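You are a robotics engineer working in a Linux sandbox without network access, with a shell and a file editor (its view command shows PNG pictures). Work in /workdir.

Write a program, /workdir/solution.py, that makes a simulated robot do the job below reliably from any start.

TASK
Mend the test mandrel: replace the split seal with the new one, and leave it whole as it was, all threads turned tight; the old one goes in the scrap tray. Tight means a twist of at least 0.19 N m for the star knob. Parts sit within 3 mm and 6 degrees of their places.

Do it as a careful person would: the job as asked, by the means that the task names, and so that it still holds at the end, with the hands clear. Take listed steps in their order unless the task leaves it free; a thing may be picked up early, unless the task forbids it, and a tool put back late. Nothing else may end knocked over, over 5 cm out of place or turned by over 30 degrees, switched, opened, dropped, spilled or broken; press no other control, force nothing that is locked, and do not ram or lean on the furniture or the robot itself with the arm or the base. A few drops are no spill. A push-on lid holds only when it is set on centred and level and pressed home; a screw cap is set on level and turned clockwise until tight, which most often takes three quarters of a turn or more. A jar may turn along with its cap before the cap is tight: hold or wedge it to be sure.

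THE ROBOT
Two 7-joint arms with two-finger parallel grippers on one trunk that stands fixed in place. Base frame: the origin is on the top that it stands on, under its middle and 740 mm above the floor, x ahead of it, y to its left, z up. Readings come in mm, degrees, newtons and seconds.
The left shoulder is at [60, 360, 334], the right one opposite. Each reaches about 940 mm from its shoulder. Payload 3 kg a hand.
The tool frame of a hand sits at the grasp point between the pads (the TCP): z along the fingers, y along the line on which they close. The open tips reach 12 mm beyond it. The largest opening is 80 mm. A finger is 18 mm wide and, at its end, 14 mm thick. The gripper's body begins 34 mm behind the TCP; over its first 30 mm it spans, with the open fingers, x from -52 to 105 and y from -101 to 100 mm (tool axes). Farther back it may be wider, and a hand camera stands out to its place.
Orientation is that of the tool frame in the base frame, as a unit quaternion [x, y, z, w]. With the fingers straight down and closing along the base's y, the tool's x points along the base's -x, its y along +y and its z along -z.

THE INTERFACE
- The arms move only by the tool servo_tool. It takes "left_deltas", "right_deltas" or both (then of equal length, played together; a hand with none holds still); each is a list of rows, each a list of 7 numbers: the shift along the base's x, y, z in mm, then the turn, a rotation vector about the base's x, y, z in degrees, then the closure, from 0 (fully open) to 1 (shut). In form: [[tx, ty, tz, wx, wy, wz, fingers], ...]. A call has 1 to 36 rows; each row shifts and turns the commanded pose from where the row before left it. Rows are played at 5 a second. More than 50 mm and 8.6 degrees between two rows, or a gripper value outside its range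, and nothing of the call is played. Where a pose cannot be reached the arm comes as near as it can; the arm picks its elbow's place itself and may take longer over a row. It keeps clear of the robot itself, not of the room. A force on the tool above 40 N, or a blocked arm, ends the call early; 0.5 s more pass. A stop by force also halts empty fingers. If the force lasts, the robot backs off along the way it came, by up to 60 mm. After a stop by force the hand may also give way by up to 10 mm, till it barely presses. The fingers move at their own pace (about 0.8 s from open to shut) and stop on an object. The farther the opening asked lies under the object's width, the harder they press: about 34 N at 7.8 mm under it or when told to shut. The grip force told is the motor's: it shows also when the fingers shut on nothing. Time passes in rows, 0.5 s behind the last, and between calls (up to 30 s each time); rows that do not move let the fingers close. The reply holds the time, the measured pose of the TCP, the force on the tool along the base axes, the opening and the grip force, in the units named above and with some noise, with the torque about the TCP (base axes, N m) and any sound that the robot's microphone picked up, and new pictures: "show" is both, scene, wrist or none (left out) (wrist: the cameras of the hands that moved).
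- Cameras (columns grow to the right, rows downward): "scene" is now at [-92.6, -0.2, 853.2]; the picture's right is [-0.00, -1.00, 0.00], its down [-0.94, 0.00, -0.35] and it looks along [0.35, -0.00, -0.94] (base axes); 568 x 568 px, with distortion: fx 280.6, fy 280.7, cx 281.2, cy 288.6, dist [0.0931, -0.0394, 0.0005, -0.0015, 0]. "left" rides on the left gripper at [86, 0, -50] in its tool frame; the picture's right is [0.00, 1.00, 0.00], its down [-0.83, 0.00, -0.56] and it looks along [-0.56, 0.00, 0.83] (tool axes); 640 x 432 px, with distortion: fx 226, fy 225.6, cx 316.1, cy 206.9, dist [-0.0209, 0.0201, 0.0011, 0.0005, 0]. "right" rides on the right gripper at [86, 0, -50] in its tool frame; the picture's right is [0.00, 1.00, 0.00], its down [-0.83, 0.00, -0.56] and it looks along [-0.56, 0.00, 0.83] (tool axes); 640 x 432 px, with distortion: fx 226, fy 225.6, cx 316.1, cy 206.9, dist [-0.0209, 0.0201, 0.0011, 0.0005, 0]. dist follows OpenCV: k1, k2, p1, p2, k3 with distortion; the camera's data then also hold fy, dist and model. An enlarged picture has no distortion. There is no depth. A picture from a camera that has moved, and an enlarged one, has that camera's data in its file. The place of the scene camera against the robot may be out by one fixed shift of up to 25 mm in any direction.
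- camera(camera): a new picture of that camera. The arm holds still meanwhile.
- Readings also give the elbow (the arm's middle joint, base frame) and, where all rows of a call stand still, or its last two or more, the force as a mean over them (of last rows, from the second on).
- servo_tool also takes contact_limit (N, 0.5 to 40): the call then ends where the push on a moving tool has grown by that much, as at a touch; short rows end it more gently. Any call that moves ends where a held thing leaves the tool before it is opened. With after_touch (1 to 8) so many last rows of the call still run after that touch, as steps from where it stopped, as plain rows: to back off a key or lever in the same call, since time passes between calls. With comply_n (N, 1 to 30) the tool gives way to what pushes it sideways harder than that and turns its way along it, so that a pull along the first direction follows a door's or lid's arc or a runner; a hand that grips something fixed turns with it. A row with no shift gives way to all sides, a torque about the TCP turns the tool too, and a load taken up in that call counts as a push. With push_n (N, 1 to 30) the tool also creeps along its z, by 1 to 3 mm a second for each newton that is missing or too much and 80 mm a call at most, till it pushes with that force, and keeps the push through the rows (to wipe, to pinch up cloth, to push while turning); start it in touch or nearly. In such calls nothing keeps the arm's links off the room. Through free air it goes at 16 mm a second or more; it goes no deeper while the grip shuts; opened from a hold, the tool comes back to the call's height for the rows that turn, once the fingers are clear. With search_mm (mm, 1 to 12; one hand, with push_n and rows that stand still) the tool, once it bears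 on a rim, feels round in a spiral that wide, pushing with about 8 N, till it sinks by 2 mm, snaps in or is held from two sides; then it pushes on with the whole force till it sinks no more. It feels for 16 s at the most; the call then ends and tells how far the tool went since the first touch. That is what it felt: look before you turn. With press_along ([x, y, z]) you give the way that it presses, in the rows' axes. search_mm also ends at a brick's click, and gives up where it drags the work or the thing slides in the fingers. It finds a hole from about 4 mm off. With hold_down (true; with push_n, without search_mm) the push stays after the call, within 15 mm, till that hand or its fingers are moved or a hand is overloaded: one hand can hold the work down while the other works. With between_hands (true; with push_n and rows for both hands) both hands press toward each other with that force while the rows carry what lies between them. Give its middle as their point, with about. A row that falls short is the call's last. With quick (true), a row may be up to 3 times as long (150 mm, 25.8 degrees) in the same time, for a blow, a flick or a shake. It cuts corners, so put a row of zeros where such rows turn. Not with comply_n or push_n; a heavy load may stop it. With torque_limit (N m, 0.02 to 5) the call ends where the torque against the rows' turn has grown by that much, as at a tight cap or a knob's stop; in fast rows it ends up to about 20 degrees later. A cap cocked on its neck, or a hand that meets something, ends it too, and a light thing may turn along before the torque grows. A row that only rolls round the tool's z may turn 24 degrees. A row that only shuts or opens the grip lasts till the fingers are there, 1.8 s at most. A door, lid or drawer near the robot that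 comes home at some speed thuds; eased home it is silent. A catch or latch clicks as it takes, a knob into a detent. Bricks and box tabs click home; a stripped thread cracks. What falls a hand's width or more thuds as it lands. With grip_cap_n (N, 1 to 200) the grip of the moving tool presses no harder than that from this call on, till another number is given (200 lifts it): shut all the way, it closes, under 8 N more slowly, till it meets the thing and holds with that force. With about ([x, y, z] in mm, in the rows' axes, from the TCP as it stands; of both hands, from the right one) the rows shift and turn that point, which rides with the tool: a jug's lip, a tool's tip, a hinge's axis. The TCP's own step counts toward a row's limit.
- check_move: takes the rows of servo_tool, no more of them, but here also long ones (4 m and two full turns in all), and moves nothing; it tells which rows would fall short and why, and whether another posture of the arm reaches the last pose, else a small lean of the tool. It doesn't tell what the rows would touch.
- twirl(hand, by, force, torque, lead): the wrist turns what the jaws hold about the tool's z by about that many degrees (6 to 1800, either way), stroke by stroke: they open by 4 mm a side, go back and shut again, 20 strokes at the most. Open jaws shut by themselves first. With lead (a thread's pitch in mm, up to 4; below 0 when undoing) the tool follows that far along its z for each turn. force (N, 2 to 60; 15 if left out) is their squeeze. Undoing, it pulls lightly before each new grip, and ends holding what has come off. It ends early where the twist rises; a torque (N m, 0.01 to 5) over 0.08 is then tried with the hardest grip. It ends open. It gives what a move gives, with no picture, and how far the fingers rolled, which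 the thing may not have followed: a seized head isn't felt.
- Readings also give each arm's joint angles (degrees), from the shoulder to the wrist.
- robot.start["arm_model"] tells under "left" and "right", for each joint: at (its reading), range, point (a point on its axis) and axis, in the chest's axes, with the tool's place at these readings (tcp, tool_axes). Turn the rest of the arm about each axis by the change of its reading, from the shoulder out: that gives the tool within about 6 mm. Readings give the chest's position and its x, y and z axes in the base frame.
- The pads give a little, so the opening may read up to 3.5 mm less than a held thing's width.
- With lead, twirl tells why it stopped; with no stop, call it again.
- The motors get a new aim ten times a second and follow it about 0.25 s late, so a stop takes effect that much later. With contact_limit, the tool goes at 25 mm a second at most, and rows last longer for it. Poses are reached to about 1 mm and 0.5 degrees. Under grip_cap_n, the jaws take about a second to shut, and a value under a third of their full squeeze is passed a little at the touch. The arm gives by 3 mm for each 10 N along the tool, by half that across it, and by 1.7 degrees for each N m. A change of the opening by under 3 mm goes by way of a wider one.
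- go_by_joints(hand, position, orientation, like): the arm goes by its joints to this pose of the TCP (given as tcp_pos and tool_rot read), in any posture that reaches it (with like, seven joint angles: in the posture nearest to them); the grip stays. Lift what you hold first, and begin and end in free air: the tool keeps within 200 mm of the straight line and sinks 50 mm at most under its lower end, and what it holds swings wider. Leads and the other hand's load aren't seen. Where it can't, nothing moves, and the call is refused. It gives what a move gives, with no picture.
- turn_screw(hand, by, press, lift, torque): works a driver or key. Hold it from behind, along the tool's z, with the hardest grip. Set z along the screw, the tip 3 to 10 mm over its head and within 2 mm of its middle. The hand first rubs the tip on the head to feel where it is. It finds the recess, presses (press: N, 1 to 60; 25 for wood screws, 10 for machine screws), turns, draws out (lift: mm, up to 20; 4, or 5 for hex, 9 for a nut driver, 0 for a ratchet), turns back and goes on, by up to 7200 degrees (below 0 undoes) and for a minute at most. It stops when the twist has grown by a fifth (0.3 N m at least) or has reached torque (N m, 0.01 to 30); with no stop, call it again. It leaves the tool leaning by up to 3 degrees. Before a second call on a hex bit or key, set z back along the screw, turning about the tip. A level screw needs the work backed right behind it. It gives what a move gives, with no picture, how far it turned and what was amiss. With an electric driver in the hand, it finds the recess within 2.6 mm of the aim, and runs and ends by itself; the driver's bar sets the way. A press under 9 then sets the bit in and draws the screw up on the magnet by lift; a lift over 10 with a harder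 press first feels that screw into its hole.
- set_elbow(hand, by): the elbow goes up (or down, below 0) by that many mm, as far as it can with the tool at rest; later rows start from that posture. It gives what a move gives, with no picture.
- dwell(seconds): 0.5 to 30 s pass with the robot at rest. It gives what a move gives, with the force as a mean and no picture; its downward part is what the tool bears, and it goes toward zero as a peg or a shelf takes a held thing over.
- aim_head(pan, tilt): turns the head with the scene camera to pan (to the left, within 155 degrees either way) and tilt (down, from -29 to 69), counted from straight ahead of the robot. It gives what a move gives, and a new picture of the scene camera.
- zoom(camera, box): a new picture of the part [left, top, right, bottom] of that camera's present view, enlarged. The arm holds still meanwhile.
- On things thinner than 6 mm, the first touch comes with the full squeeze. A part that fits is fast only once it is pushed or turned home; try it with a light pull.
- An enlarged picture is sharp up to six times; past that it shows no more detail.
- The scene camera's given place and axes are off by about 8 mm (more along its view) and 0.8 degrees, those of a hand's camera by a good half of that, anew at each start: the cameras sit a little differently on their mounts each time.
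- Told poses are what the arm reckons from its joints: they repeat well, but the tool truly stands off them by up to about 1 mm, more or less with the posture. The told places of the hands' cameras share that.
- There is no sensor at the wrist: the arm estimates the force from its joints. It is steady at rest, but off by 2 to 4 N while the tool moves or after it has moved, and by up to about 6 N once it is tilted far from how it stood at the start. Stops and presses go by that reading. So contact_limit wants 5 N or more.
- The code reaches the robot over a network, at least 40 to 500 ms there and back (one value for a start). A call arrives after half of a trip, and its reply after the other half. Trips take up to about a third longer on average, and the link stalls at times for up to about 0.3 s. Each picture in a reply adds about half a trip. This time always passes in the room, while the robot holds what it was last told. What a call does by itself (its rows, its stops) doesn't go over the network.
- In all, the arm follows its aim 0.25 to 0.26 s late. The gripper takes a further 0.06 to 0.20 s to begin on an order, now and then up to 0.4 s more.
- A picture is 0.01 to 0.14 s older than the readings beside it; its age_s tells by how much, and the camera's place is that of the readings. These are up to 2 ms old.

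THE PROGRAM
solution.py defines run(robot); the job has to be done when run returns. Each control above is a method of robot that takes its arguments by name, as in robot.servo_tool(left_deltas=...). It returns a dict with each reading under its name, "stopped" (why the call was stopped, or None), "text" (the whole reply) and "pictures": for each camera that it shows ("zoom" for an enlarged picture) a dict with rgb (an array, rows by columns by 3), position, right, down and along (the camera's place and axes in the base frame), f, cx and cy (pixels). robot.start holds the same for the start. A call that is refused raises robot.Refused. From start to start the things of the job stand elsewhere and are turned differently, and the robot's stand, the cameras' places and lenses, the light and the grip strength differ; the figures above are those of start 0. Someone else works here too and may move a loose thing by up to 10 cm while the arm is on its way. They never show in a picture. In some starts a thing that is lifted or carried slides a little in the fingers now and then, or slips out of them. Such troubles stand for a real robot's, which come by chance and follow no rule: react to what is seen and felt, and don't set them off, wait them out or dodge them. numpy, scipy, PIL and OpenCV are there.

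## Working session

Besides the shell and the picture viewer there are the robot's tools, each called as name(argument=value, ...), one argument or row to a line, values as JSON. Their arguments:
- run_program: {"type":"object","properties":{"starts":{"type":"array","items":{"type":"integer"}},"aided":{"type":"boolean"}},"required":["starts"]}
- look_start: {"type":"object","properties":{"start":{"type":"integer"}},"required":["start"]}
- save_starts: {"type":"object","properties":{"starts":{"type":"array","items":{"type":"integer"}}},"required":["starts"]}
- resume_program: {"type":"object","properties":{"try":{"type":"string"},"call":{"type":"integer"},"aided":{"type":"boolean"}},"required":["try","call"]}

Start 0 reads:
t: 0.0
left_tcp_pos: [514.0, 431.8, 325.2]
left_tool_rot: [-0.001, 1.0, 0.0, 0.0]
left_ft_force: [0.0, 0.0, 0.0]
left_ft_torque: [0.0, 0.0, 0.0]
left_gripper_width: 80.0
left_grip_force: 0.0
left_joint angles: [-7.4, -14.5, -1.5, 135.7, -0.4, 58.8, -8.6]
left_elbow: [60.2, 361.9, 660.8]
right_tcp_pos: [556.7, -59.0, 353.1]
right_tool_rot: [0.0, 1.0, 0.0, 0.0]
right_ft_force: [0.0, 0.0, 0.0]
right_ft_torque: [0.0, 0.0, 0.0]
right_gripper_width: 80.0
right_grip_force: 0.0
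right_joint angles: [25.8, 4.8, 5.6, 109.4, -0.5, 65.8, 31.6]
right_elbow: [154.0, -306.0, 641.9]
chest position: [0.1, -0.1, 334.0]
chest axes: [[1.0, 0.0004, 0.0], [-0.0004, 1.0, 0.0], [0.0, 0.0, 1.0]]
head pan, tilt: [-0.1, 69.5]
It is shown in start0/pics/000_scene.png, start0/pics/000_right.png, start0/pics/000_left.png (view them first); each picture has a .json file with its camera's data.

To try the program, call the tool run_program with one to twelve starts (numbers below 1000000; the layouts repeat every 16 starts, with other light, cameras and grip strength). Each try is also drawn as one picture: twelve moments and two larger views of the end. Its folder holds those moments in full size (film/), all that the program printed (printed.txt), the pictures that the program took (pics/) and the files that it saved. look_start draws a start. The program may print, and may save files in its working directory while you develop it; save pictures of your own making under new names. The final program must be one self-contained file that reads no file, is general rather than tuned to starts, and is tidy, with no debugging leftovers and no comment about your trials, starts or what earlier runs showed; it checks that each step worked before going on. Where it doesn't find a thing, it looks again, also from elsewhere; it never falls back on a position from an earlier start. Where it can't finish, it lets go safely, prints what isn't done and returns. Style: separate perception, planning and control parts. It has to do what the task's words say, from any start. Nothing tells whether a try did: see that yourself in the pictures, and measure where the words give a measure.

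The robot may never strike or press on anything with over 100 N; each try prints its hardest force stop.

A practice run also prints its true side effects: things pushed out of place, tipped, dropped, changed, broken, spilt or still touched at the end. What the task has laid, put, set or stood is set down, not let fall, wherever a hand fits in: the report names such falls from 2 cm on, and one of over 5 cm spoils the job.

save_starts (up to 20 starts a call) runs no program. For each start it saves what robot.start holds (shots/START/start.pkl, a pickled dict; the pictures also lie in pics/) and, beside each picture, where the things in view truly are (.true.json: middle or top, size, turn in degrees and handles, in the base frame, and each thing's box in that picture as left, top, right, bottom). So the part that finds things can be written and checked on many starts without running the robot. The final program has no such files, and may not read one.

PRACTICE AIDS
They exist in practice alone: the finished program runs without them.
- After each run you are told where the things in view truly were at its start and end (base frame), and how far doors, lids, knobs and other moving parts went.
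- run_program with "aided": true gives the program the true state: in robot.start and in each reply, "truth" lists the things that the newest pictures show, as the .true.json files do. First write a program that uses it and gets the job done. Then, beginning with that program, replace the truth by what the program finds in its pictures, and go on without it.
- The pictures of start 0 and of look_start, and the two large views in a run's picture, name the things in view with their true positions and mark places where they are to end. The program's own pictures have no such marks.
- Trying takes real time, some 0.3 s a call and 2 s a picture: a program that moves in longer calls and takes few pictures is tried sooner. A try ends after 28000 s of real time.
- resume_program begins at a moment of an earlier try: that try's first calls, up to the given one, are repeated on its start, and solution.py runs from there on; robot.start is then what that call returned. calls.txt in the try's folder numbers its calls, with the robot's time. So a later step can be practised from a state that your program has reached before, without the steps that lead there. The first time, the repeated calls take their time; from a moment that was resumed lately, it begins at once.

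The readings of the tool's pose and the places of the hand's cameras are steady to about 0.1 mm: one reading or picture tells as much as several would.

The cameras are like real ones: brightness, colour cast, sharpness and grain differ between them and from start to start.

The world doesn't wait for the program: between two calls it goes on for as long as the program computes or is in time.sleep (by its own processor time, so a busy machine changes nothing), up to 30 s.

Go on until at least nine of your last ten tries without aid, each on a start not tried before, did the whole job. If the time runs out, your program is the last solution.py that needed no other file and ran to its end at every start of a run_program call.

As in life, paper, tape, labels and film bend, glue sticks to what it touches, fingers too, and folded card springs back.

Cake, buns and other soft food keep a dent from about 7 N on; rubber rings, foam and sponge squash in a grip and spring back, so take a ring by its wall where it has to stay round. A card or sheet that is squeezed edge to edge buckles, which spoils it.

```bash
cd /workdir; ls -laR . | head -50; cat start0/pics/*.json; nproc; python3 -c "import cv2, scipy, numpy; print(cv2.__version__, scipy.__version__, numpy.__version__)"
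```

```text
.:
total 16
drwxr-xr-x  4 agent agent 4096 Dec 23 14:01 .
drwxr-xr-x 22 root  root  4096 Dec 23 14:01 ..
drwxr-xr-x  2 agent agent 4096 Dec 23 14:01 pics
drwxr-xr-x  3 agent agent 4096 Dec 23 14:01 start0

./pics:
total 8
drwxr-xr-x 2 agent agent 4096 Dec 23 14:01 .
drwxr-xr-x 4 agent agent 4096 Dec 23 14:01 ..

./start0:
total 12
drwxr-xr-x 3 agent agent 4096 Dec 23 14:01 .
drwxr-xr-x 4 agent agent 4096 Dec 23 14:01 ..
drwxr-xr-x 2 agent agent 4096 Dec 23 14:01 pics

./start0/pics:
total 1052
drwxr-xr-x 2 agent agent   4096 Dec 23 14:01 .
drwxr-xr-x 3 agent agent   4096 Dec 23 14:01 ..
-rw-r--r-- 1 agent agent    262 Jan  1  1970 000_left.json
-rw-r--r-- 1 agent agent 330618 Jan  1  1970 000_left.png
-rw-r--r-- 1 agent agent    267 Jan  1  1970 000_right.json
-rw-r--r-- 1 agent agent 264652 Jan  1  1970 000_right.png
-rw-r--r-- 1 agent agent    270 Jan  1  1970 000_scene.json
-rw-r--r-- 1 agent agent 455410 Jan  1  1970 000_scene.png
{"position": [428.2, 431.9, 375.5], "right": [0.0, 1.0, 0.0], "down": [0.8266, -0.0001, 0.5629], "along": [0.5629, -0.0, -0.8266], "f": 226.0, "cx": 316.1, "cy": 206.9, "fy": 225.6, "dist": [-0.0209, 0.0201, 0.0011, 0.0005, 0], "model": "radial", "age_s": 0.031}{"position": [470.3, -58.6, 404.1], "right": [0.0004, 1.0, 0.0002], "down": [0.8264, -0.0005, 0.5631], "along": [0.5631, 0.0, -0.8264], "f": 226.0, "cx": 316.1, "cy": 206.9, "fy": 225.6, "dist": [-0.0209, 0.0201, 0.0011, 0.0005, 0], "model": "radial", "age_s": 0.031}{"position": [-92.6, -0.2, 853.2], "right": [-0.0021, -1.0, 0.0], "down": [-0.9366, 0.002, -0.3503], "along": [0.3503, -0.0007, -0.9366], "f": 280.6, "cx": 281.2, "cy": 288.6, "fy": 280.7, "dist": [0.0931, -0.0394, 0.0005, -0.0015, 0], "model": "radial", "age_s": 0.026}2
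4.12.0 1.16.1 2.3.5
```

View /workdir/start0/pics/000_scene.png

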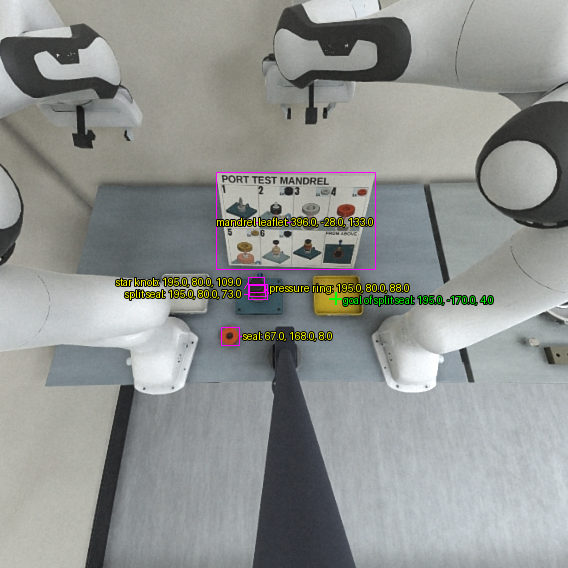

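View /workdir/start0/pics/000_right.png

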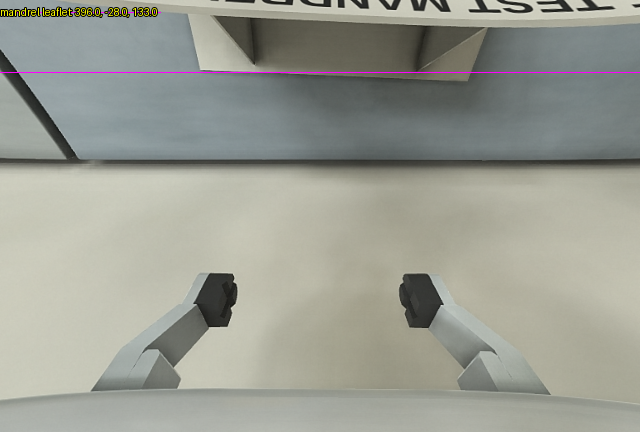

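View /workdir/start0/pics/000_left.png

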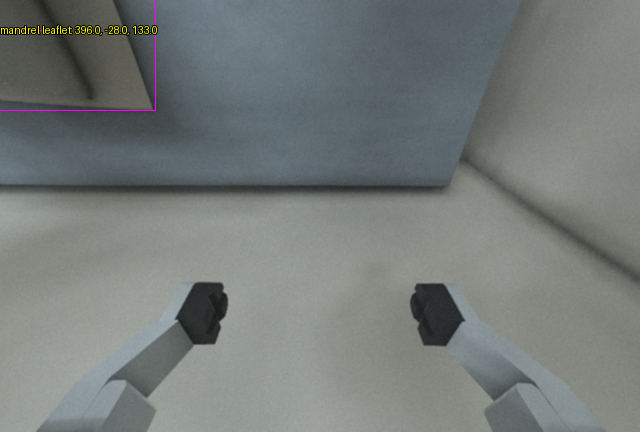

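save_starts(
  starts=[0,1,2,3,4,5,6,7,8,9,10,11,12,13,14,15],
)

```text
shots/0: start.pkl, pics/000_scene.true.json, pics/000_right.true.json, pics/000_left.true.json
shots/1: start.pkl, pics/000_scene.true.json, pics/000_right.true.json, pics/000_left.true.json
shots/2: start.pkl, pics/000_scene.true.json, pics/000_right.true.json, pics/000_left.true.json
shots/3: start.pkl, pics/000_scene.true.json, pics/000_right.true.json, pics/000_left.true.json
shots/4: start.pkl, pics/000_scene.true.json, pics/000_right.true.json, pics/000_left.true.json
shots/5: start.pkl, pics/000_scene.true.json, pics/000_right.true.json, pics/000_left.true.json
shots/6: start.pkl, pics/000_scene.true.json, pics/000_right.true.json, pics/000_left.true.json
shots/7: start.pkl, pics/000_scene.true.json, pics/000_right.true.json, pics/000_left.true.json
shots/8: start.pkl, pics/000_scene.true.json, pics/000_right.true.json, pics/000_left.true.json
shots/9: start.pkl, pics/000_scene.true.json, pics/000_right.true.json, pics/000_left.true.json
shots/10: start.pkl, pics/000_scene.true.json, pics/000_right.true.json, pics/000_left.true.json
shots/11: start.pkl, pics/000_scene.true.json, pics/000_right.true.json, pics/000_left.true.json
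shots/12: start.pkl, pics/000_scene.true.json, pics/000_right.true.json, pics/000_left.true.json
shots/13: start.pkl, pics/000_scene.true.json, pics/000_right.true.json, pics/000_left.true.json
shots/14: start.pkl, pics/000_scene.true.json, pics/000_right.true.json, pics/000_left.true.json
shots/15: start.pkl, pics/000_scene.true.json, pics/000_right.true.json, pics/000_left.true.json
```

```bash
cd /workdir; cat > solution.py <<'E'
def run(robot):
    print(robot.start.keys())
    print(robot.start["arm_model"])
    for box in ([210,165,385,280],[215,170,300,230],[295,170,380,230],[215,220,300,275],[290,220,375,275],[215,265,310,355],[150,255,245,345],[290,255,385,345]):
        r=robot.zoom(camera="scene",box=box)
        print(r["text"], {k:v for k,v in r["pictures"]["zoom"].items() if k!="rgb"}, r["pictures"]["zoom"]["rgb"].shape)
E
```

```text
(no output)
```

run_program(
  starts=[0],
  aided=true,
)

```text
start 0: the program ran to its end; ended at 4 s after 8 calls; force stops 0; side effects: none; picture: runs/002_start0/film.png
truly, at the start (base frame, mm): seal middle [67.0, 168.0, 8.0], turned 25.0 degrees; pressure ring middle [195.0, 80.0, 88.0], turned -90.0 degrees; star knob middle [195.0, 80.0, 109.0], turned -90.0 degrees; split seal middle [195.0, 80.0, 73.0], turned -90.0 degrees; scrap top [195.0, -170.0, 4.0], turned -90.0 degrees; mandrel leaflet middle [396.0, -28.0, 133.0], turned -92.0 degrees
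truly, at the end (base frame, mm): seal middle [67.0, 168.0, 8.0], turned 25.0 degrees; pressure ring middle [195.0, 80.0, 88.0], turned -90.0 degrees; star knob middle [195.0, 80.0, 109.0], turned -90.0 degrees; split seal middle [195.0, 80.0, 73.0], turned -90.0 degrees; scrap top [195.0, -170.0, 4.0], turned -90.0 degrees; mandrel leaflet middle [396.0, -28.0, 133.0], turned -92.0 degrees
cx and cy of its own {'position': array([-9.260e+01, -2.000e-01,  8.532e+02]), 'right': array([-0.0025, -1.    ,  0.    ]), 'down': array([-0.9366,  0.0024, -0.3503]), 'along': array([ 3.503e-01, -9.000e-04, -9.366e-01]), 'f': 918.8, 'cx': 231.4, 'cy': 497.1, 'age_s': 0.036} (568, 568, 3)
6.73 times; it has an f, cx and cy of its own {'position': array([-9.260e+01, -2.000e-01,  8.532e+02]), 'right': array([-0.0025, -1.    ,  0.    ]), 'down': array([-0.9366,  0.0023, -0.3503]), 'along': array([ 3.503e-01, -9.000e-04, -9.366e-01]), 'f': 1888.8, 'cx': 441.5, 'cy': 872.9, 'age_s': 0.03} (568, 568, 3)
6.76 times; it has an f, cx and cy of its own {'position': array([-9.260e+01, -2.000e-01,  8.532e+02]), 'right': array([-0.0025, -1.    ,  0.    ]), 'down': array([-0.9366,  0.0023, -0.3503]), 'along': array([ 3.503e-01, -9.000e-04, -9.366e-01]), 'f': 1897.9, 'cx': -92.5, 'cy': 874.9, 'age_s': 0.048} (568, 568, 3)
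6.72 times; it has an f, cx and cy of its own {'position': array([-9.260e+01, -2.000e-01,  8.532e+02]), 'right': array([-0.0025, -1.    ,  0.    ]), 'down': array([-0.9366,  0.0023, -0.3503]), 'along': array([ 3.503e-01, -9.000e-04, -9.366e-01]), 'f': 1885.3, 'cx': 441.8, 'cy': 558.5, 'age_s': 0.032} (568, 568, 3)
6.74 times; it has an f, cx and cy of its own {'position': array([-9.260e+01, -2.000e-01,  8.532e+02]), 'right': array([-0.0025, -1.    ,  0.    ]), 'down': array([-0.9366,  0.0023, -0.3503]), 'along': array([ 3.503e-01, -9.000e-04, -9.366e-01]), 'f': 1892.4, 'cx': -59.4, 'cy': 559.5, 'age_s': 0.05} (568, 568, 3)
6.01 times; it has an f, cx and cy of its own {'position': array([-9.260e+01, -2.000e-01,  8.532e+02]), 'right': array([-0.0025, -1.    ,  0.    ]), 'down': array([-0.9366,  0.0023, -0.3503]), 'along': array([ 3.503e-01, -9.000e-04, -9.366e-01]), 'f': 1686.1, 'cx': 395.0, 'cy': 156.4, 'age_s': 0.031} (568, 568, 3)
6.13 times; it has an f, cx and cy of its own {'position': array([-9.260e+01, -2.000e-01,  8.532e+02]), 'right': array([-0.0025, -1.    ,  0.    ]), 'down': array([-0.9366,  0.0023, -0.3503]), 'along': array([ 3.503e-01, -9.000e-04, -9.366e-01]), 'f': 1719.6, 'cx': 788.2, 'cy': 214.6, 'age_s': 0.025} (568, 568, 3)
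6.04 times; it has an f, cx and cy of its own {'position': array([-9.260e+01, -2.000e-01,  8.532e+02]), 'right': array([-0.0025, -1.    ,  0.    ]), 'down': array([-0.9366,  0.0023, -0.3503]), 'along': array([ 3.503e-01, -9.000e-04, -9.366e-01]), 'f': 1696.1, 'cx': -53.2, 'cy': 215.5, 'age_s': 0.043} (568, 568, 3)
```

```bash
cd /workdir; ls -R runs/002_start0; head -c 5000 runs/002_start0/printed.txt; cat shots/0/pics/000_scene.true.json; cat > mont.py <<'E'
import sys, cv2, numpy as np
def mont(files, out, cols, scale=1):
    ims=[cv2.imread(f) if isinstance(f,str) else f for f in files]
    h=max(i.shape[0] for i in ims); w=max(i.shape[1] for i in ims)
    rows=(len(ims)+cols-1)//cols
    M=np.zeros((rows*h,cols*w,3),np.uint8)
    for k,i in enumerate(ims):
        M[k//cols*h:k//cols*h+i.shape[0],k%cols*w:k%cols*w+i.shape[1]]=i
    if scale!=1: M=cv2.resize(M,None,fx=scale,fy=scale,interpolation=cv2.INTER_AREA if scale<1 else cv2.INTER_CUBIC)
    cv2.imwrite(out,M)
if __name__=="__main__":
    mont(sys.argv[4:],sys.argv[1],int(sys.argv[2]),float(sys.argv[3]))
E
python3 mont.py pics/m.png 2 1 $(ls runs/002_start0/pics/*zoom*.png | sed -n 2,5p);python3 mont.py pics/m2.png 2 1 $(ls runs/002_start0/pics/*zoom*.png | sed -n '1p;6,8p')
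```

```text
runs/002_start0:
calls.txt
film
film.png
pics
printed.txt
solution.py

runs/002_start0/film:
00_0s.png
01_0s.png
02_0s.png
03_0s.png
04_0s.png
05_0s.png
06_4s.png
07_4s.png
08_4s.png
09_4s.png
10_4s.png
11_4s.png

runs/002_start0/pics:
000_left.json
000_left.png
000_right.json
000_right.png
000_scene.json
000_scene.png
001_zoom.json
001_zoom.png
002_zoom.json
002_zoom.png
003_zoom.json
003_zoom.png
004_zoom.json
004_zoom.png
005_zoom.json
005_zoom.png
006_zoom.json
006_zoom.png
007_zoom.json
007_zoom.png
008_zoom.json
008_zoom.png
dict_keys(['stopped', 'text', 't', 'left_tcp_pos', 'left_tool_rot', 'left_ft_force', 'left_ft_torque', 'left_gripper_width', 'left_grip_force', 'left_joint angles', 'left_elbow', 'right_tcp_pos', 'right_tool_rot', 'right_ft_force', 'right_ft_torque', 'right_gripper_width', 'right_grip_force', 'right_joint angles', 'right_elbow', 'chest position', 'chest axes', 'head pan, tilt', 'truth', 'pictures', 'arm_model'])
{'left': {'at': [-7.38, -14.48, -1.51, 135.68, -0.44, 58.81, -8.57], 'range': [[-164.0, 164.0], [-99.0, 99.0], [-164.0, 164.0], [6.0, 174.0], [-164.0, 164.0], [-33.0, 179.0], [-209.0, 119.0]], 'point': [[60.0, 360.0, 0.0], [60.0, 360.0, 0.0], [-18.4, 349.9, 306.0], [60.6, 362.3, 326.6], [427.5, 418.4, 198.2], [427.5, 418.4, 198.2], [514.4, 431.6, 91.2]], 'axis': [[0.0, 0.0, -1.0], [-0.1284, 0.9917, 0.0], [0.248, 0.0321, -0.9682], [-0.1535, 0.9881, -0.0066], [-0.8457, -0.128, 0.5181], [-0.1496, 0.9888, 0.0001], [0.0003, 0.0, 1.0]], 'slides': [False, False, False, False, False, False, False], 'tcp': [514.4, 431.6, -8.8], 'tool_axes': [[-1.0, -0.0005, 0.0003], [-0.0005, 1.0, 0.0], [-0.0003, 0.0, -1.0]]}, 'right': {'at': [25.77, 4.81, 5.6, 109.38, -0.52, 65.82, 31.56], 'range': [[-164.0, 164.0], [-99.0, 99.0], [-164.0, 164.0],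 [6.0, 174.0], [-164.0, 164.0], [-33.0, 179.0], [-209.0, 119.0]], 'point': [[60.0, -360.0, 0.0], [60.0, -360.0, 0.0], [83.9, -348.5, 314.9], [154.0, -305.7, 308.0], [481.7, -105.3, 226.1], [481.7, -105.3, 226.1], [556.8, -59.2, 119.1]], 'axis': [[0.0, 0.0, 1.0], [-0.4348, 0.9005, 0.0], [0.0755, 0.0364, 0.9965], [-0.5202, 0.854, 0.0082], [0.7775, 0.4775, -0.4093], [-0.5234, 0.8521, -0.0002], [0.0003, 0.0, -1.0]], 'slides': [False, False, False, False, False, False, False], 'tcp': [556.8, -59.2, 19.1], 'tool_axes': [[-1.0, -0.0001, -0.0003], [-0.0001, 1.0, 0.0], [0.0003, 0.0, -1.0]]}}
3.27 times; it has an f, cx and cy of its own {'position': array([-9.260e+01, -2.000e-01,  8.532e+02]), 'right': array([-0.0025, -1.    ,  0.    ]), 'down': array([-0.9366,  0.0024, -0.3503]), 'along': array([ 3.503e-01, -9.000e-04, -9.366e-01]), 'f': 918.8, 'cx': 231.4, 'cy': 497.1, 'age_s': 0.036} (568, 568, 3)
6.73 times; it has an f, cx and cy of its own {'position': array([-9.260e+01, -2.000e-01,  8.532e+02]), 'right': array([-0.0025, -1.    ,  0.    ]), 'down': array([-0.9366,  0.0023, -0.3503]), 'along': array([ 3.503e-01, -9.000e-04, -9.366e-01]), 'f': 1888.8, 'cx': 441.5, 'cy': 872.9, 'age_s': 0.03} (568, 568, 3)
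6.76 times; it has an f, cx and cy of its own {'position': array([-9.260e+01, -2.000e-01,  8.532e+02]), 'right': array([-0.0025, -1.    ,  0.    ]), 'down': array([-0.9366,  0.0023, -0.3503]), 'along': array([ 3.503e-01, -9.000e-04, -9.366e-01]), 'f': 1897.9, 'cx': -92.5, 'cy': 874.9, 'age_s': 0.048} (568, 568, 3)
6.72 times; it has an f, cx and cy of its own {'position': array([-9.260e+01, -2.000e-01,  8.532e+02]), 'right': array([-0.0025, -1.    ,  0.    ]), 'down': array([-0.9366,  0.0023, -0.3503]), 'along': array([ 3.503e-01, -9.000e-04, -9.366e-01]), 'f': 1885.3, 'cx': 441.8, 'cy': 558.5, 'age_s': 0.032} (568, 568, 3)
6.74 times; it has an f, cx and cy of its own {'position': array([-9.260e+01, -2.000e-01,  8.532e+02]), 'right': array([-0.0025, -1.    ,  0.    ]), 'down': array([-0.9366,  0.0023, -0.3503]), 'along': array([ 3.503e-01, -9.000e-04, -9.366e-01]), 'f': 1892.4, 'cx': -59.4, 'cy': 559.5, 'age_s': 0.05} (568, 568, 3)
6.01 times; it has an f, cx and cy of its own {'position': array([-9.260e+01, -2.000e-01,  8.532e+02]), 'right': array([-0.0025, -1.    ,  0.    ]), 'down': array([-0.9366,  0.0023, -0.3503]), 'along': array([ 3.503e-01, -9.000e-04, -9.366e-01]), 'f': 1686.1, 'cx': 395.0, 'cy': 156.4, 'age_s': 0.031} (568, 568, 3)
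6.13 times; it has an f, cx and cy of its own {'position': array([-9.260e+01, -2.000e-01,  8.532e+02]), 'right': array([-0.0025, -1.    ,  0.    ]), 'down': array([-0.9366,  0.0023, -0.3503]), 'along': array([ 3.503e-01, -9.000e-04, -9.366e-01]), 'f': 1719.6, 'cx': 788.2, 'cy': 214.6, 'age_s': 0.025} (568, 568, 3)
6.04 times; it has an f, cx and cy of its own {'position': array([-9.260e+01, -2.000e-01,  8.532e+02]), 'right': array([-0.0025, -1.    ,  0.    ]), 'down': array([-0.9366,  0.0023, -0.3503]), 'along': array([ 3.503e-01, -9.000e-04, -9.366e-01]), 'f': 1696.1, 'cx': -53.2, 'cy': 215.5, 'age_s': 0.043} (568, 568, 3)
{"time_s": 0.0, "things": [{"name": "seal", "centre": [67.0, 168.0, 8.0], "size": [54.0, 54.0, 16.0], "yaw": 25.0, "tilt": 0, "foot_top_z": [0.0, 16.0], "box": [221, 327, 239, 345]}, {"name": "pressure ring", "centre": [195.0, 80.0, 88.0], "size": [46.0, 46.0, 14.0], "yaw": -90.0, "tilt": 0, "foot_top_z": [81.0, 95.0], "box": [249, 285, 265, 296]}, {"name": "star knob", "centre": [195.0, 80.0, 109.0], "size": [46.0, 46.0, 26.0], "yaw": -90.0, "tilt": 0, "foot_top_z": [96.0, 122.0], "box": [248, 277, 264, 292]}, {"name": "split seal", "centre": [195.0, 80.0, 73.0], "size": [54.0, 54.0, 16.0], "yaw": -90.0, "tilt": 0, "foot_top_z": [65.0, 81.0], "box": [248, 284, 267, 299]}, {"name": "scrap", "top": [195.0, -170.0, 4.0], "size": [144.0, 124.0], "yaw": -90.0}, {"name": "mandrel leaflet", "centre": [396.0, -28.0, 133.0], "size": [420.0, 193.0, 265.0], "yaw": -92.0, "tilt": 0, "foot_top_z": [0.0, 265.0], "box": [216, 172, 375, 269]}]}
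```

View /workdir/pics/m.png

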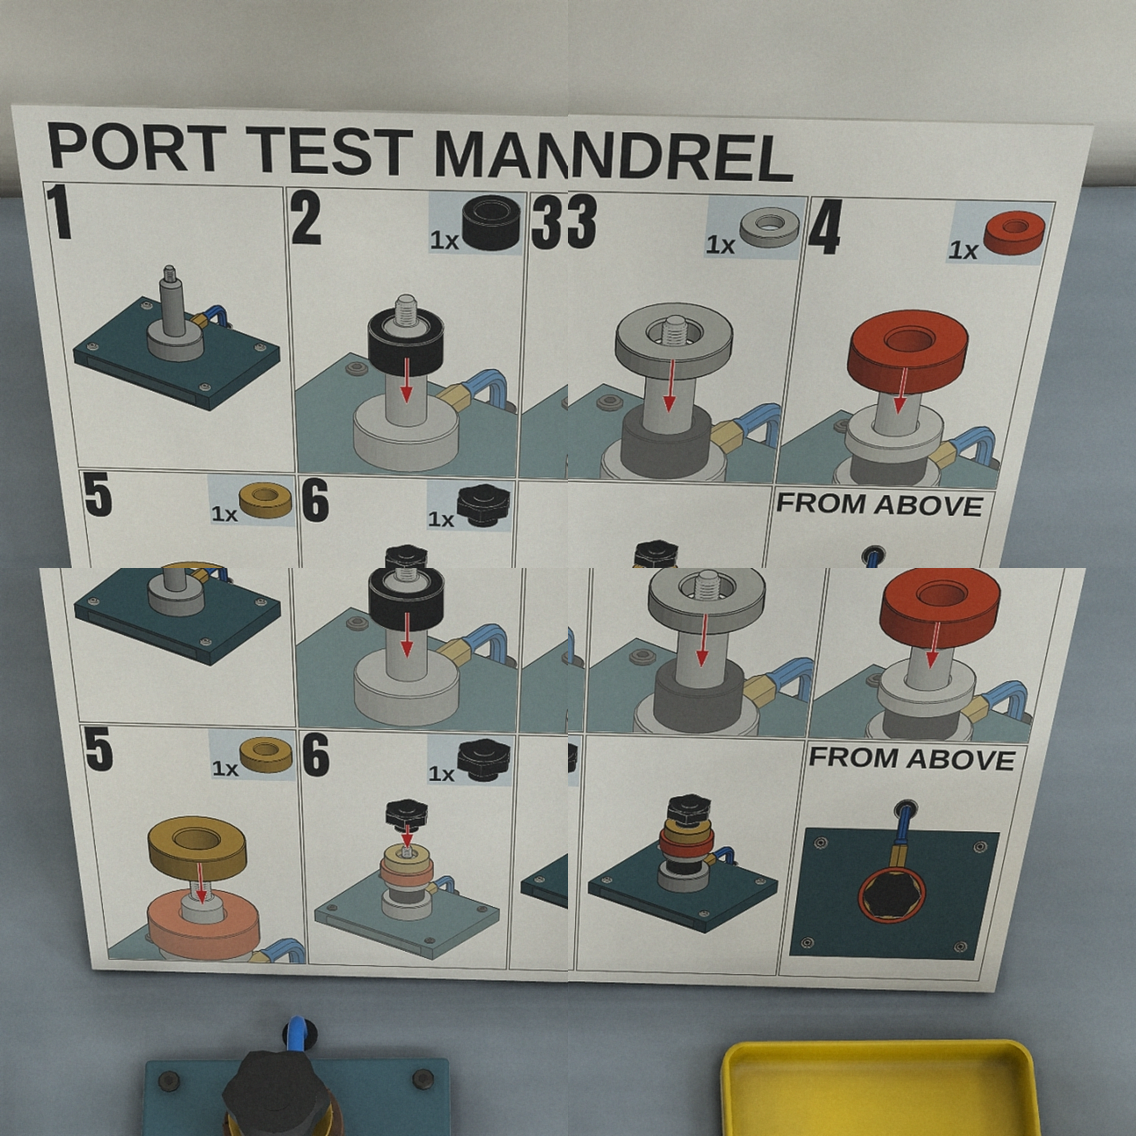

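View /workdir/pics/m2.png

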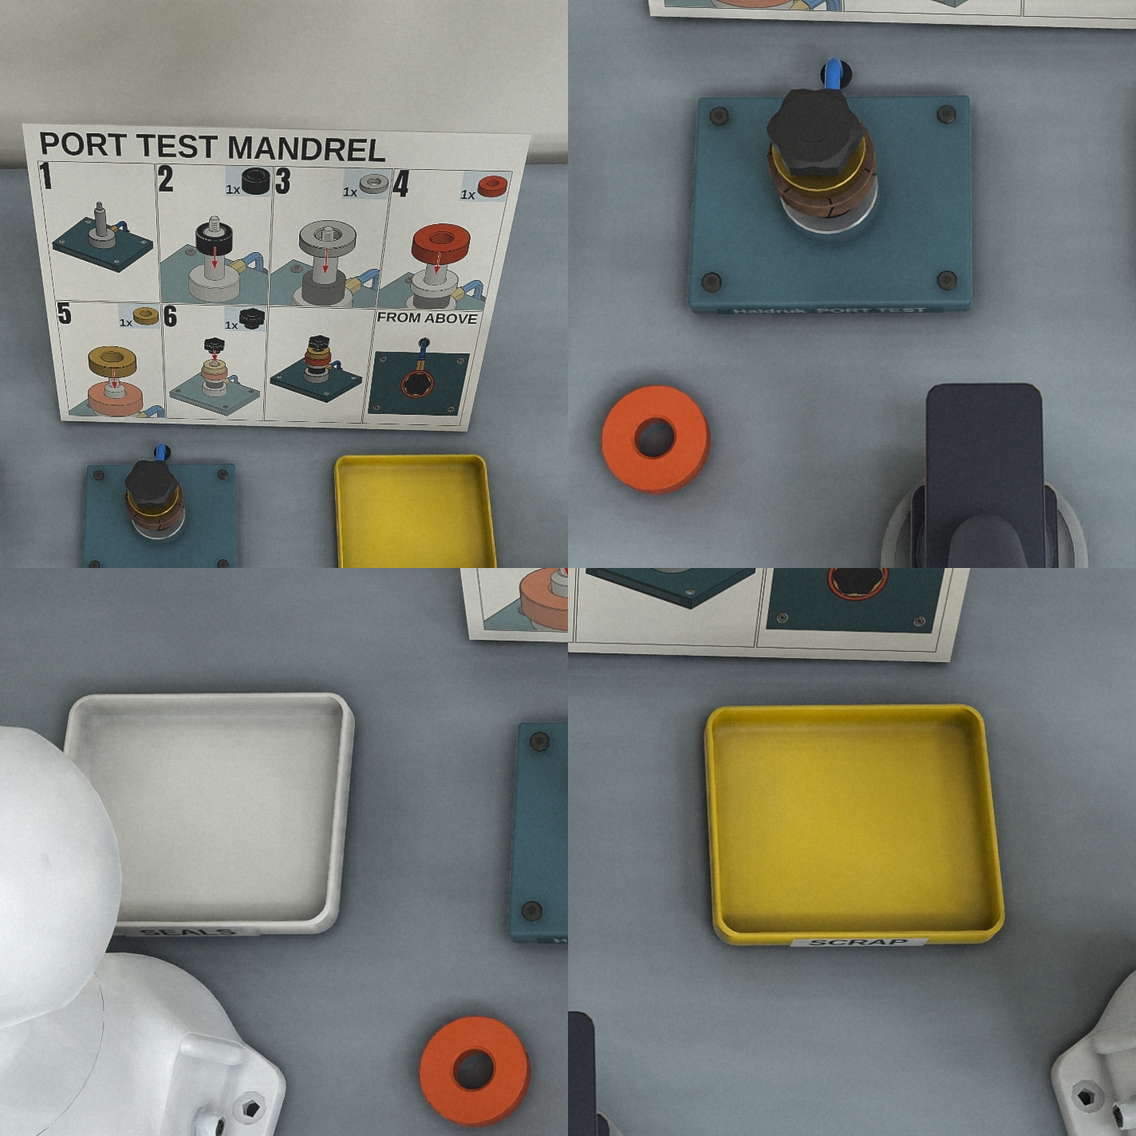

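```bash
cd /workdir; python3 - <<'E'
import json,pickle,cv2
from mont import mont
ims=[]
for s in range(16):
    t=json.load(open(f'shots/{s}/pics/000_scene.true.json'))
    d=pickle.load(open(f'shots/{s}/start.pkl','rb'))
    print(s,d['left_tcp_pos'],d['right_tcp_pos'],d['chest position'],d['head pan, tilt'],d['pictures']['scene']['position'],d['pictures']['scene']['f'], d['pictures']['left']['f'])
    for th in t['things']: print('    ',th['name'],th.get('centre',th.get('top')),th['size'],th['yaw'],th.get('tilt'))
    ims.append(cv2.cvtColor(d['pictures']['scene']['rgb'],cv2.COLOR_RGB2BGR)[130:430])
mont(ims[:8],'pics/m.png',2,1.3);mont(ims[8:],'pics/m2.png',2,1.3)
E
```

```text
0 [514.0, 431.8, 325.2] [556.7, -59.0, 353.1] [0.1, -0.1, 334.0] [-0.1, 69.5] [-9.260e+01 -2.000e-01  8.532e+02] 280.6 226.0
     seal [67.0, 168.0, 8.0] [54.0, 54.0, 16.0] 25.0 0
     pressure ring [195.0, 80.0, 88.0] [46.0, 46.0, 14.0] -90.0 0
     star knob [195.0, 80.0, 109.0] [46.0, 46.0, 26.0] -90.0 0
     split seal [195.0, 80.0, 73.0] [54.0, 54.0, 16.0] -90.0 0
     scrap [195.0, -170.0, 4.0] [144.0, 124.0] -90.0 None
     mandrel leaflet [396.0, -28.0, 133.0] [420.0, 193.0, 265.0] -92.0 0Traceback (most recent call last):
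  File "<stdin>", line 7, in <module>
KeyError: 'head pan, tilt'
```

View /workdir/pics/m.png

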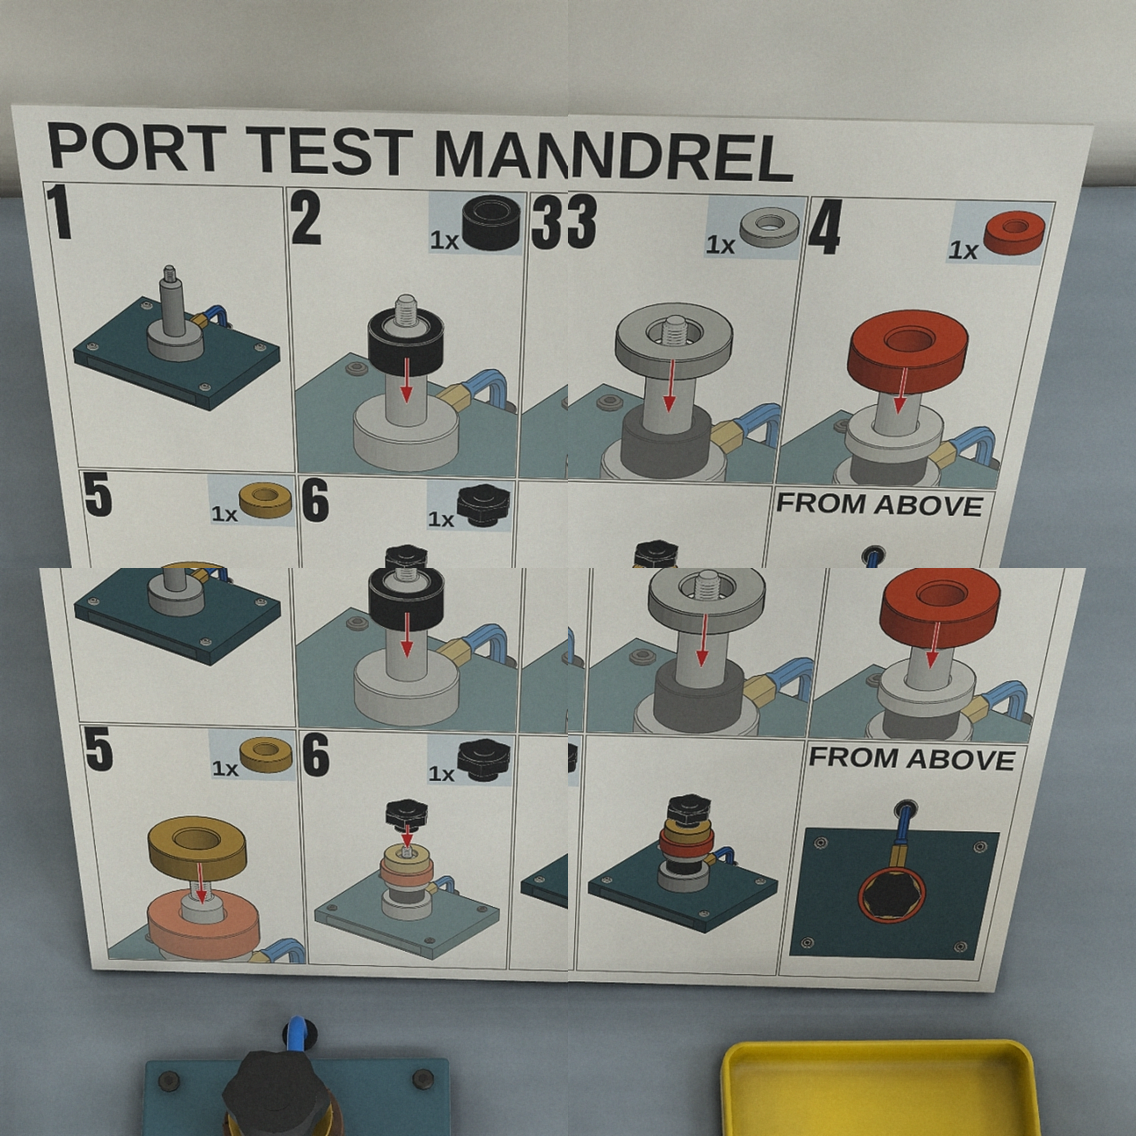

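View /workdir/pics/m2.png

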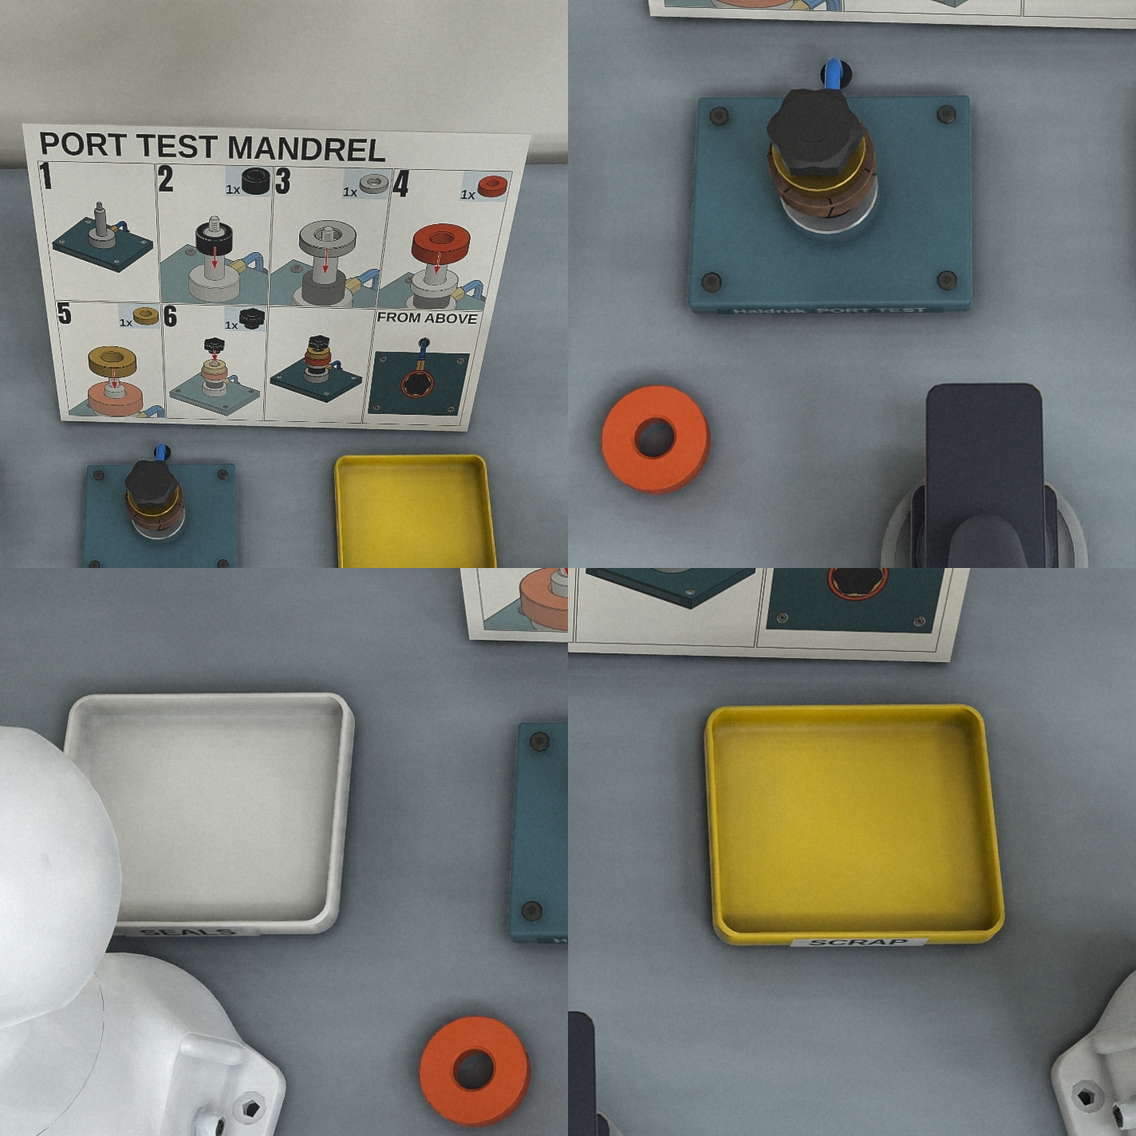

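```bash
cd /workdir; python3 - <<'E'
import json,pickle,cv2, numpy as np
np.set_printoptions(suppress=True,precision=2)
from mont import mont
ims=[]
for s in range(16):
    t=json.load(open(f'shots/{s}/pics/000_scene.true.json'))
    d=pickle.load(open(f'shots/{s}/start.pkl','rb'))
    print(s,d['left_tcp_pos'],d['right_tcp_pos'],d['chest position'],d.get('head pan, tilt'),d['pictures']['scene']['position'],d['pictures']['scene']['along'],d['pictures']['scene']['f'], d['pictures']['left']['f'])
    print('    ',' | '.join(f"{th['name']} {[int(v) for v in th.get('centre',th.get('top'))]} {[int(v) for v in th['size']]} {th['yaw']:.0f}" for th in t['things']))
    ims.append(cv2.cvtColor(d['pictures']['scene']['rgb'],cv2.COLOR_RGB2BGR)[130:430])
print({k:v for k,v in d['pictures']['scene'].items() if k!='rgb'})
mont(ims[:8],'pics/m.png',2,1.2);mont(ims[8:],'pics/m2.png',2,1.2)
E
```

```text
0 [514.0, 431.8, 325.2] [556.7, -59.0, 353.1] [0.1, -0.1, 334.0] [-0.1, 69.5] [-92.6  -0.2 853.2] [ 0.35 -0.   -0.94] 280.6 226.0
     seal [67, 168, 8] [54, 54, 16] 25 | pressure ring [195, 80, 88] [46, 46, 14] -90 | star knob [195, 80, 109] [46, 46, 26] -90 | split seal [195, 80, 73] [54, 54, 16] -90 | scrap [195, -170, 4] [144, 124] -90 | mandrel leaflet [396, -28, 133] [420, 193, 265] -92
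1 [500.4, 347.3, 378.6] [567.3, -105.8, 382.8] [-0.1, -0.1, 334.0] None [-238.8 -411.1  813.4] [ 0.43  0.62 -0.66] 609.6 226.0
     distance sleeve [195, 80, 45] [36, 36, 20] -90 | backing ring [195, 80, 60] [46, 46, 10] -90 | seal [63, 134, 8] [54, 54, 16] -10 | pressure ring [195, 80, 88] [46, 46, 14] -90 | star knob [195, 80, 109] [46, 46, 26] -90 | split seal [195, 80, 73] [54, 54, 16] -90 | mandrel leaflet [447, 11, 133] [420, 193, 265] -98
2 [543.9, 309.0, 322.4] [554.8, -75.9, 336.3] [-0.0, -0.0, 333.9] None [-352.5 -476.6  373. ] [ 0.66  0.7  -0.26] 688.9 226.0
     distance sleeve [195, 80, 45] [36, 36, 20] -90 | backing ring [195, 80, 60] [46, 46, 10] -90 | seal [334, 93, 8] [54, 54, 16] -49 | pressure ring [195, 80, 88] [46, 46, 14] -90 | star knob [195, 80, 109] [46, 46, 26] -90 | split seal [195, 80, 73] [54, 54, 16] -90 | scrap [195, -170, 4] [144, 124] -90 | mandrel leaflet [502, 197, 133] [420, 193, 265] -94
3 [567.3, 377.9, 378.4] [481.7, -61.2, 400.6] [-0.1, 0.1, 334.0] None [  62.8 -651.2  685.7] [ 0.34  0.8  -0.49] 759.0 226.0
     distance sleeve [195, 80, 45] [36, 36, 20] -90 | backing ring [195, 80, 60] [46, 46, 10] -90 | seal [298, 136, 8] [54, 54, 16] 179 | pressure ring [195, 80, 88] [46, 46, 14] -90 | star knob [195, 80, 109] [46, 46, 26] -90 | split seal [195, 80, 73] [54, 54, 16] -90 | mandrel leaflet [475, 93, 133] [420, 193, 265] -81
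4 [391.2, 486.5, 406.9] [563.7, 76.2, 323.9] [-0.0, 0.1, 333.9] None [-169.7 -339.7  772.3] [ 0.33  0.67 -0.67] 574.5 226.0
     distance sleeve [195, 180, 45] [36, 36, 20] -90 | backing ring [195, 180, 60] [46, 46, 10] -90 | seal [51, 179, 8] [54, 54, 16] 92 | pressure ring [195, 180, 88] [46, 46, 14] -90 | star knob [195, 180, 109] [46, 46, 26] -90 | split seal [195, 180, 73] [54, 54, 16] -90 | scrap [195, -70, 4] [144, 124] -90 | mandrel leaflet [471, 143, 133] [420, 193, 265] -102 | seal tray [205, 420, 11] [150, 130, 22] -90
5 [505.2, 334.0, 342.7] [531.9, -49.9, 370.0] [-0.2, 0.0, 333.9] None [-122.2 -388.8  816.5] [ 0.39  0.56 -0.73] 599.5 226.0
     distance sleeve [195, 80, 45] [36, 36, 20] -90 | backing ring [195, 80, 60] [46, 46, 10] -90 | seal [317, 205, 8] [54, 54, 16] 48 | pressure ring [195, 80, 88] [46, 46, 14] -90 | star knob [195, 80, 109] [46, 46, 26] -90 | split seal [195, 80, 73] [54, 54, 16] -90 | mandrel leaflet [481, 138, 133] [420, 193, 265] -90
6 [413.9, 559.3, 404.4] [484.1, 32.4, 386.1] [-0.3, 0.0, 333.9] None [ -777.7 -1093.3   630.8] [ 0.54  0.8  -0.27] 759.0 226.0
     distance sleeve [195, 180, 45] [36, 36, 20] -90 | backing ring [195, 180, 60] [46, 46, 10] -90 | pressure ring [195, 180, 88] [46, 46, 14] -90 | star knob [195, 180, 109] [46, 46, 26] -90 | split seal [195, 180, 73] [54, 54, 16] -90 | scrap [195, -70, 4] [144, 124] -90 | mandrel leaflet [412, 282, 133] [420, 193, 265] -83
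7 [441.0, 378.0, 343.9] [556.5, -60.7, 307.0] [0.1, -0.1, 333.9] None [-62.3  -4.2 996. ] [ 0.26 -0.01 -0.97] 759.0 226.0
     seal [84, 198, 8] [54, 54, 16] -152 | pressure ring [195, 80, 88] [46, 46, 14] -90 | star knob [195, 80, 109] [46, 46, 26] -90 | split seal [195, 80, 73] [54, 54, 16] -90 | scrap [195, -170, 4] [144, 124] -90 | mandrel leaflet [431, 104, 133] [420, 193, 265] -79 | seal tray [205, 320, 11] [150, 130, 22] -90
8 [543.4, 134.1, 337.0] [491.6, -290.8, 312.1] [-0.0, 0.0, 334.2] [-7.3, 62.8] [-81.1 -10.2 861.8] [ 0.45 -0.06 -0.89] 273.9 226.0
     seal [176, 174, 12] [54, 54, 16] 152 | pressure ring [195, -20, 88] [46, 46, 14] -90 | star knob [195, -20, 109] [46, 46, 26] -90 | split seal [195, -20, 73] [54, 54, 16] -90 | scrap [195, -270, 4] [144, 124] -90 | mandrel leaflet [465, 21, 133] [420, 193, 265] -86 | scrap tray [195, -270, 11] [150, 130, 22] -90
9 [503.0, 395.2, 396.4] [481.6, -55.0, 402.4] [0.0, -0.0, 333.9] None [-312.6 -438.   675.3] [ 0.6   0.58 -0.55] 629.6 226.0
     distance sleeve [195, 80, 45] [36, 36, 20] -90 | backing ring [195, 80, 60] [46, 46, 10] -90 | seal [304, 133, 8] [54, 54, 16] 94 | pressure ring [195, 80, 88] [46, 46, 14] -90 | star knob [195, 80, 109] [46, 46, 26] -90 | split seal [195, 80, 73] [54, 54, 16] -90 | scrap [195, -170, 4] [144, 124] -90 | mandrel leaflet [466, 185, 133] [420, 193, 265] -93
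10 [457.1, 277.4, 375.0] [479.4, -75.3, 403.5] [-0.2, 0.1, 333.9] [-2.8, 67.2] [-88.5  -3.5 856. ] [ 0.39 -0.02 -0.92] 267.3 226.0
     seal [240, 307, 12] [54, 54, 16] -93 | pressure ring [195, 30, 88] [46, 46, 14] -90 | star knob [195, 30, 109] [46, 46, 26] -90 | split seal [195, 30, 73] [54, 54, 16] -90 | scrap [195, -220, 4] [144, 124] -90 | mandrel leaflet [393, -37, 133] [420, 193, 265] -90 | seal tray [266, 290, 11] [150, 130, 22] -117
11 [575.0, 201.6, 376.5] [422.9, -237.4, 406.9] [-0.3, -0.0, 333.9] None [ -86.4 -215.6 1040.8] [ 0.37  0.24 -0.9 ] 511.2 226.0
     seal [81, 184, 12] [54, 54, 16] -112 | pressure ring [195, -20, 88] [46, 46, 14] -90 | star knob [195, -20, 109] [46, 46, 26] -90 | split seal [195, -20, 73] [54, 54, 16] -90 | scrap [195, -270, 4] [144, 124] -90 | mandrel leaflet [453, -133, 133] [420, 193, 265] -101
12 [468.2, 127.1, 385.7] [437.6, -279.1, 344.1] [0.1, -0.2, 333.9] None [-306.7  471.   701.4] [ 0.47 -0.61 -0.64] 583.4 226.0
     distance sleeve [195, -20, 45] [36, 36, 20] -90 | backing ring [195, -20, 60] [46, 46, 10] -90 | seal [33, 200, 8] [54, 54, 16] -113 | pressure ring [195, -20, 88] [46, 46, 14] -90 | star knob [195, -20, 109] [46, 46, 26] -90 | split seal [195, -20, 73] [54, 54, 16] -90 | scrap [195, -270, 4] [144, 124] -90 | mandrel leaflet [470, -69, 133] [420, 193, 265] -82 | scrap tray [195, -270, 11] [150, 130, 22] -90
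13 [416.7, 392.5, 361.2] [483.8, -32.9, 405.2] [0.1, 0.1, 334.3] None [-24.4 102.5 994.3] [ 0.2  -0.05 -0.98] 597.3 226.0
     seal [213, 327, 12] [54, 54, 16] -115 | pressure ring [195, 80, 88] [46, 46, 14] -90 | star knob [195, 80, 109] [46, 46, 26] -90 | split seal [195, 80, 73] [54, 54, 16] -90 | scrap [195, -170, 4] [144, 124] -90 | mandrel leaflet [483, 173, 133] [420, 193, 265] -89 | seal tray [252, 336, 11] [150, 130, 22] -105
14 [446.7, 273.5, 392.5] [525.4, -118.6, 336.0] [0.1, 0.0, 334.2] None [ -8.9  19.2 968.1] [ 0.2   0.   -0.98] 632.0 226.0
     seal [269, 283, 12] [54, 54, 16] 115 | pressure ring [195, 30, 88] [46, 46, 14] -90 | star knob [195, 30, 109] [46, 46, 26] -90 | split seal [195, 30, 73] [54, 54, 16] -90 | scrap [195, -220, 4] [144, 124] -90 | mandrel leaflet [478, -31, 133] [420, 193, 265] -90 | seal tray [268, 251, 11] [150, 130, 22] -53
15 [491.9, 495.9, 315.2] [484.2, -32.2, 310.8] [-0.0, 0.1, 333.8] None [-572.  -500.7 1020.7] [ 0.59  0.49 -0.64] 759.0 226.0
     distance sleeve [195, 80, 45] [36, 36, 20] -90 | backing ring [195, 80, 60] [46, 46, 10] -90 | seal [98, 189, 8] [54, 54, 16] 22 | pressure ring [195, 80, 88] [46, 46, 14] -90 | star knob [195, 80, 109] [46, 46, 26] -90 | split seal [195, 80, 73] [54, 54, 16] -90 | scrap [195, -170, 4] [144, 124] -90 | mandrel leaflet [462, 86, 133] [420, 193, 265] -93 | scrap tray [195, -170, 11] [150, 130, 22] -90
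{'position': array([-572. , -500.7, 1020.7]), 'right': array([ 0.64, -0.77,  0.  ]), 'down': array([-0.49, -0.41, -0.77]), 'along': array([ 0.59,  0.49, -0.64]), 'f': 759.0, 'cx': 281.2, 'cy': 288.6, 'fy': 759.2, 'dist': array([ 0.09, -0.04,  0.  , -0.  ,  0.  ]), 'model': 'radial', 'age_s': 0.072}
```

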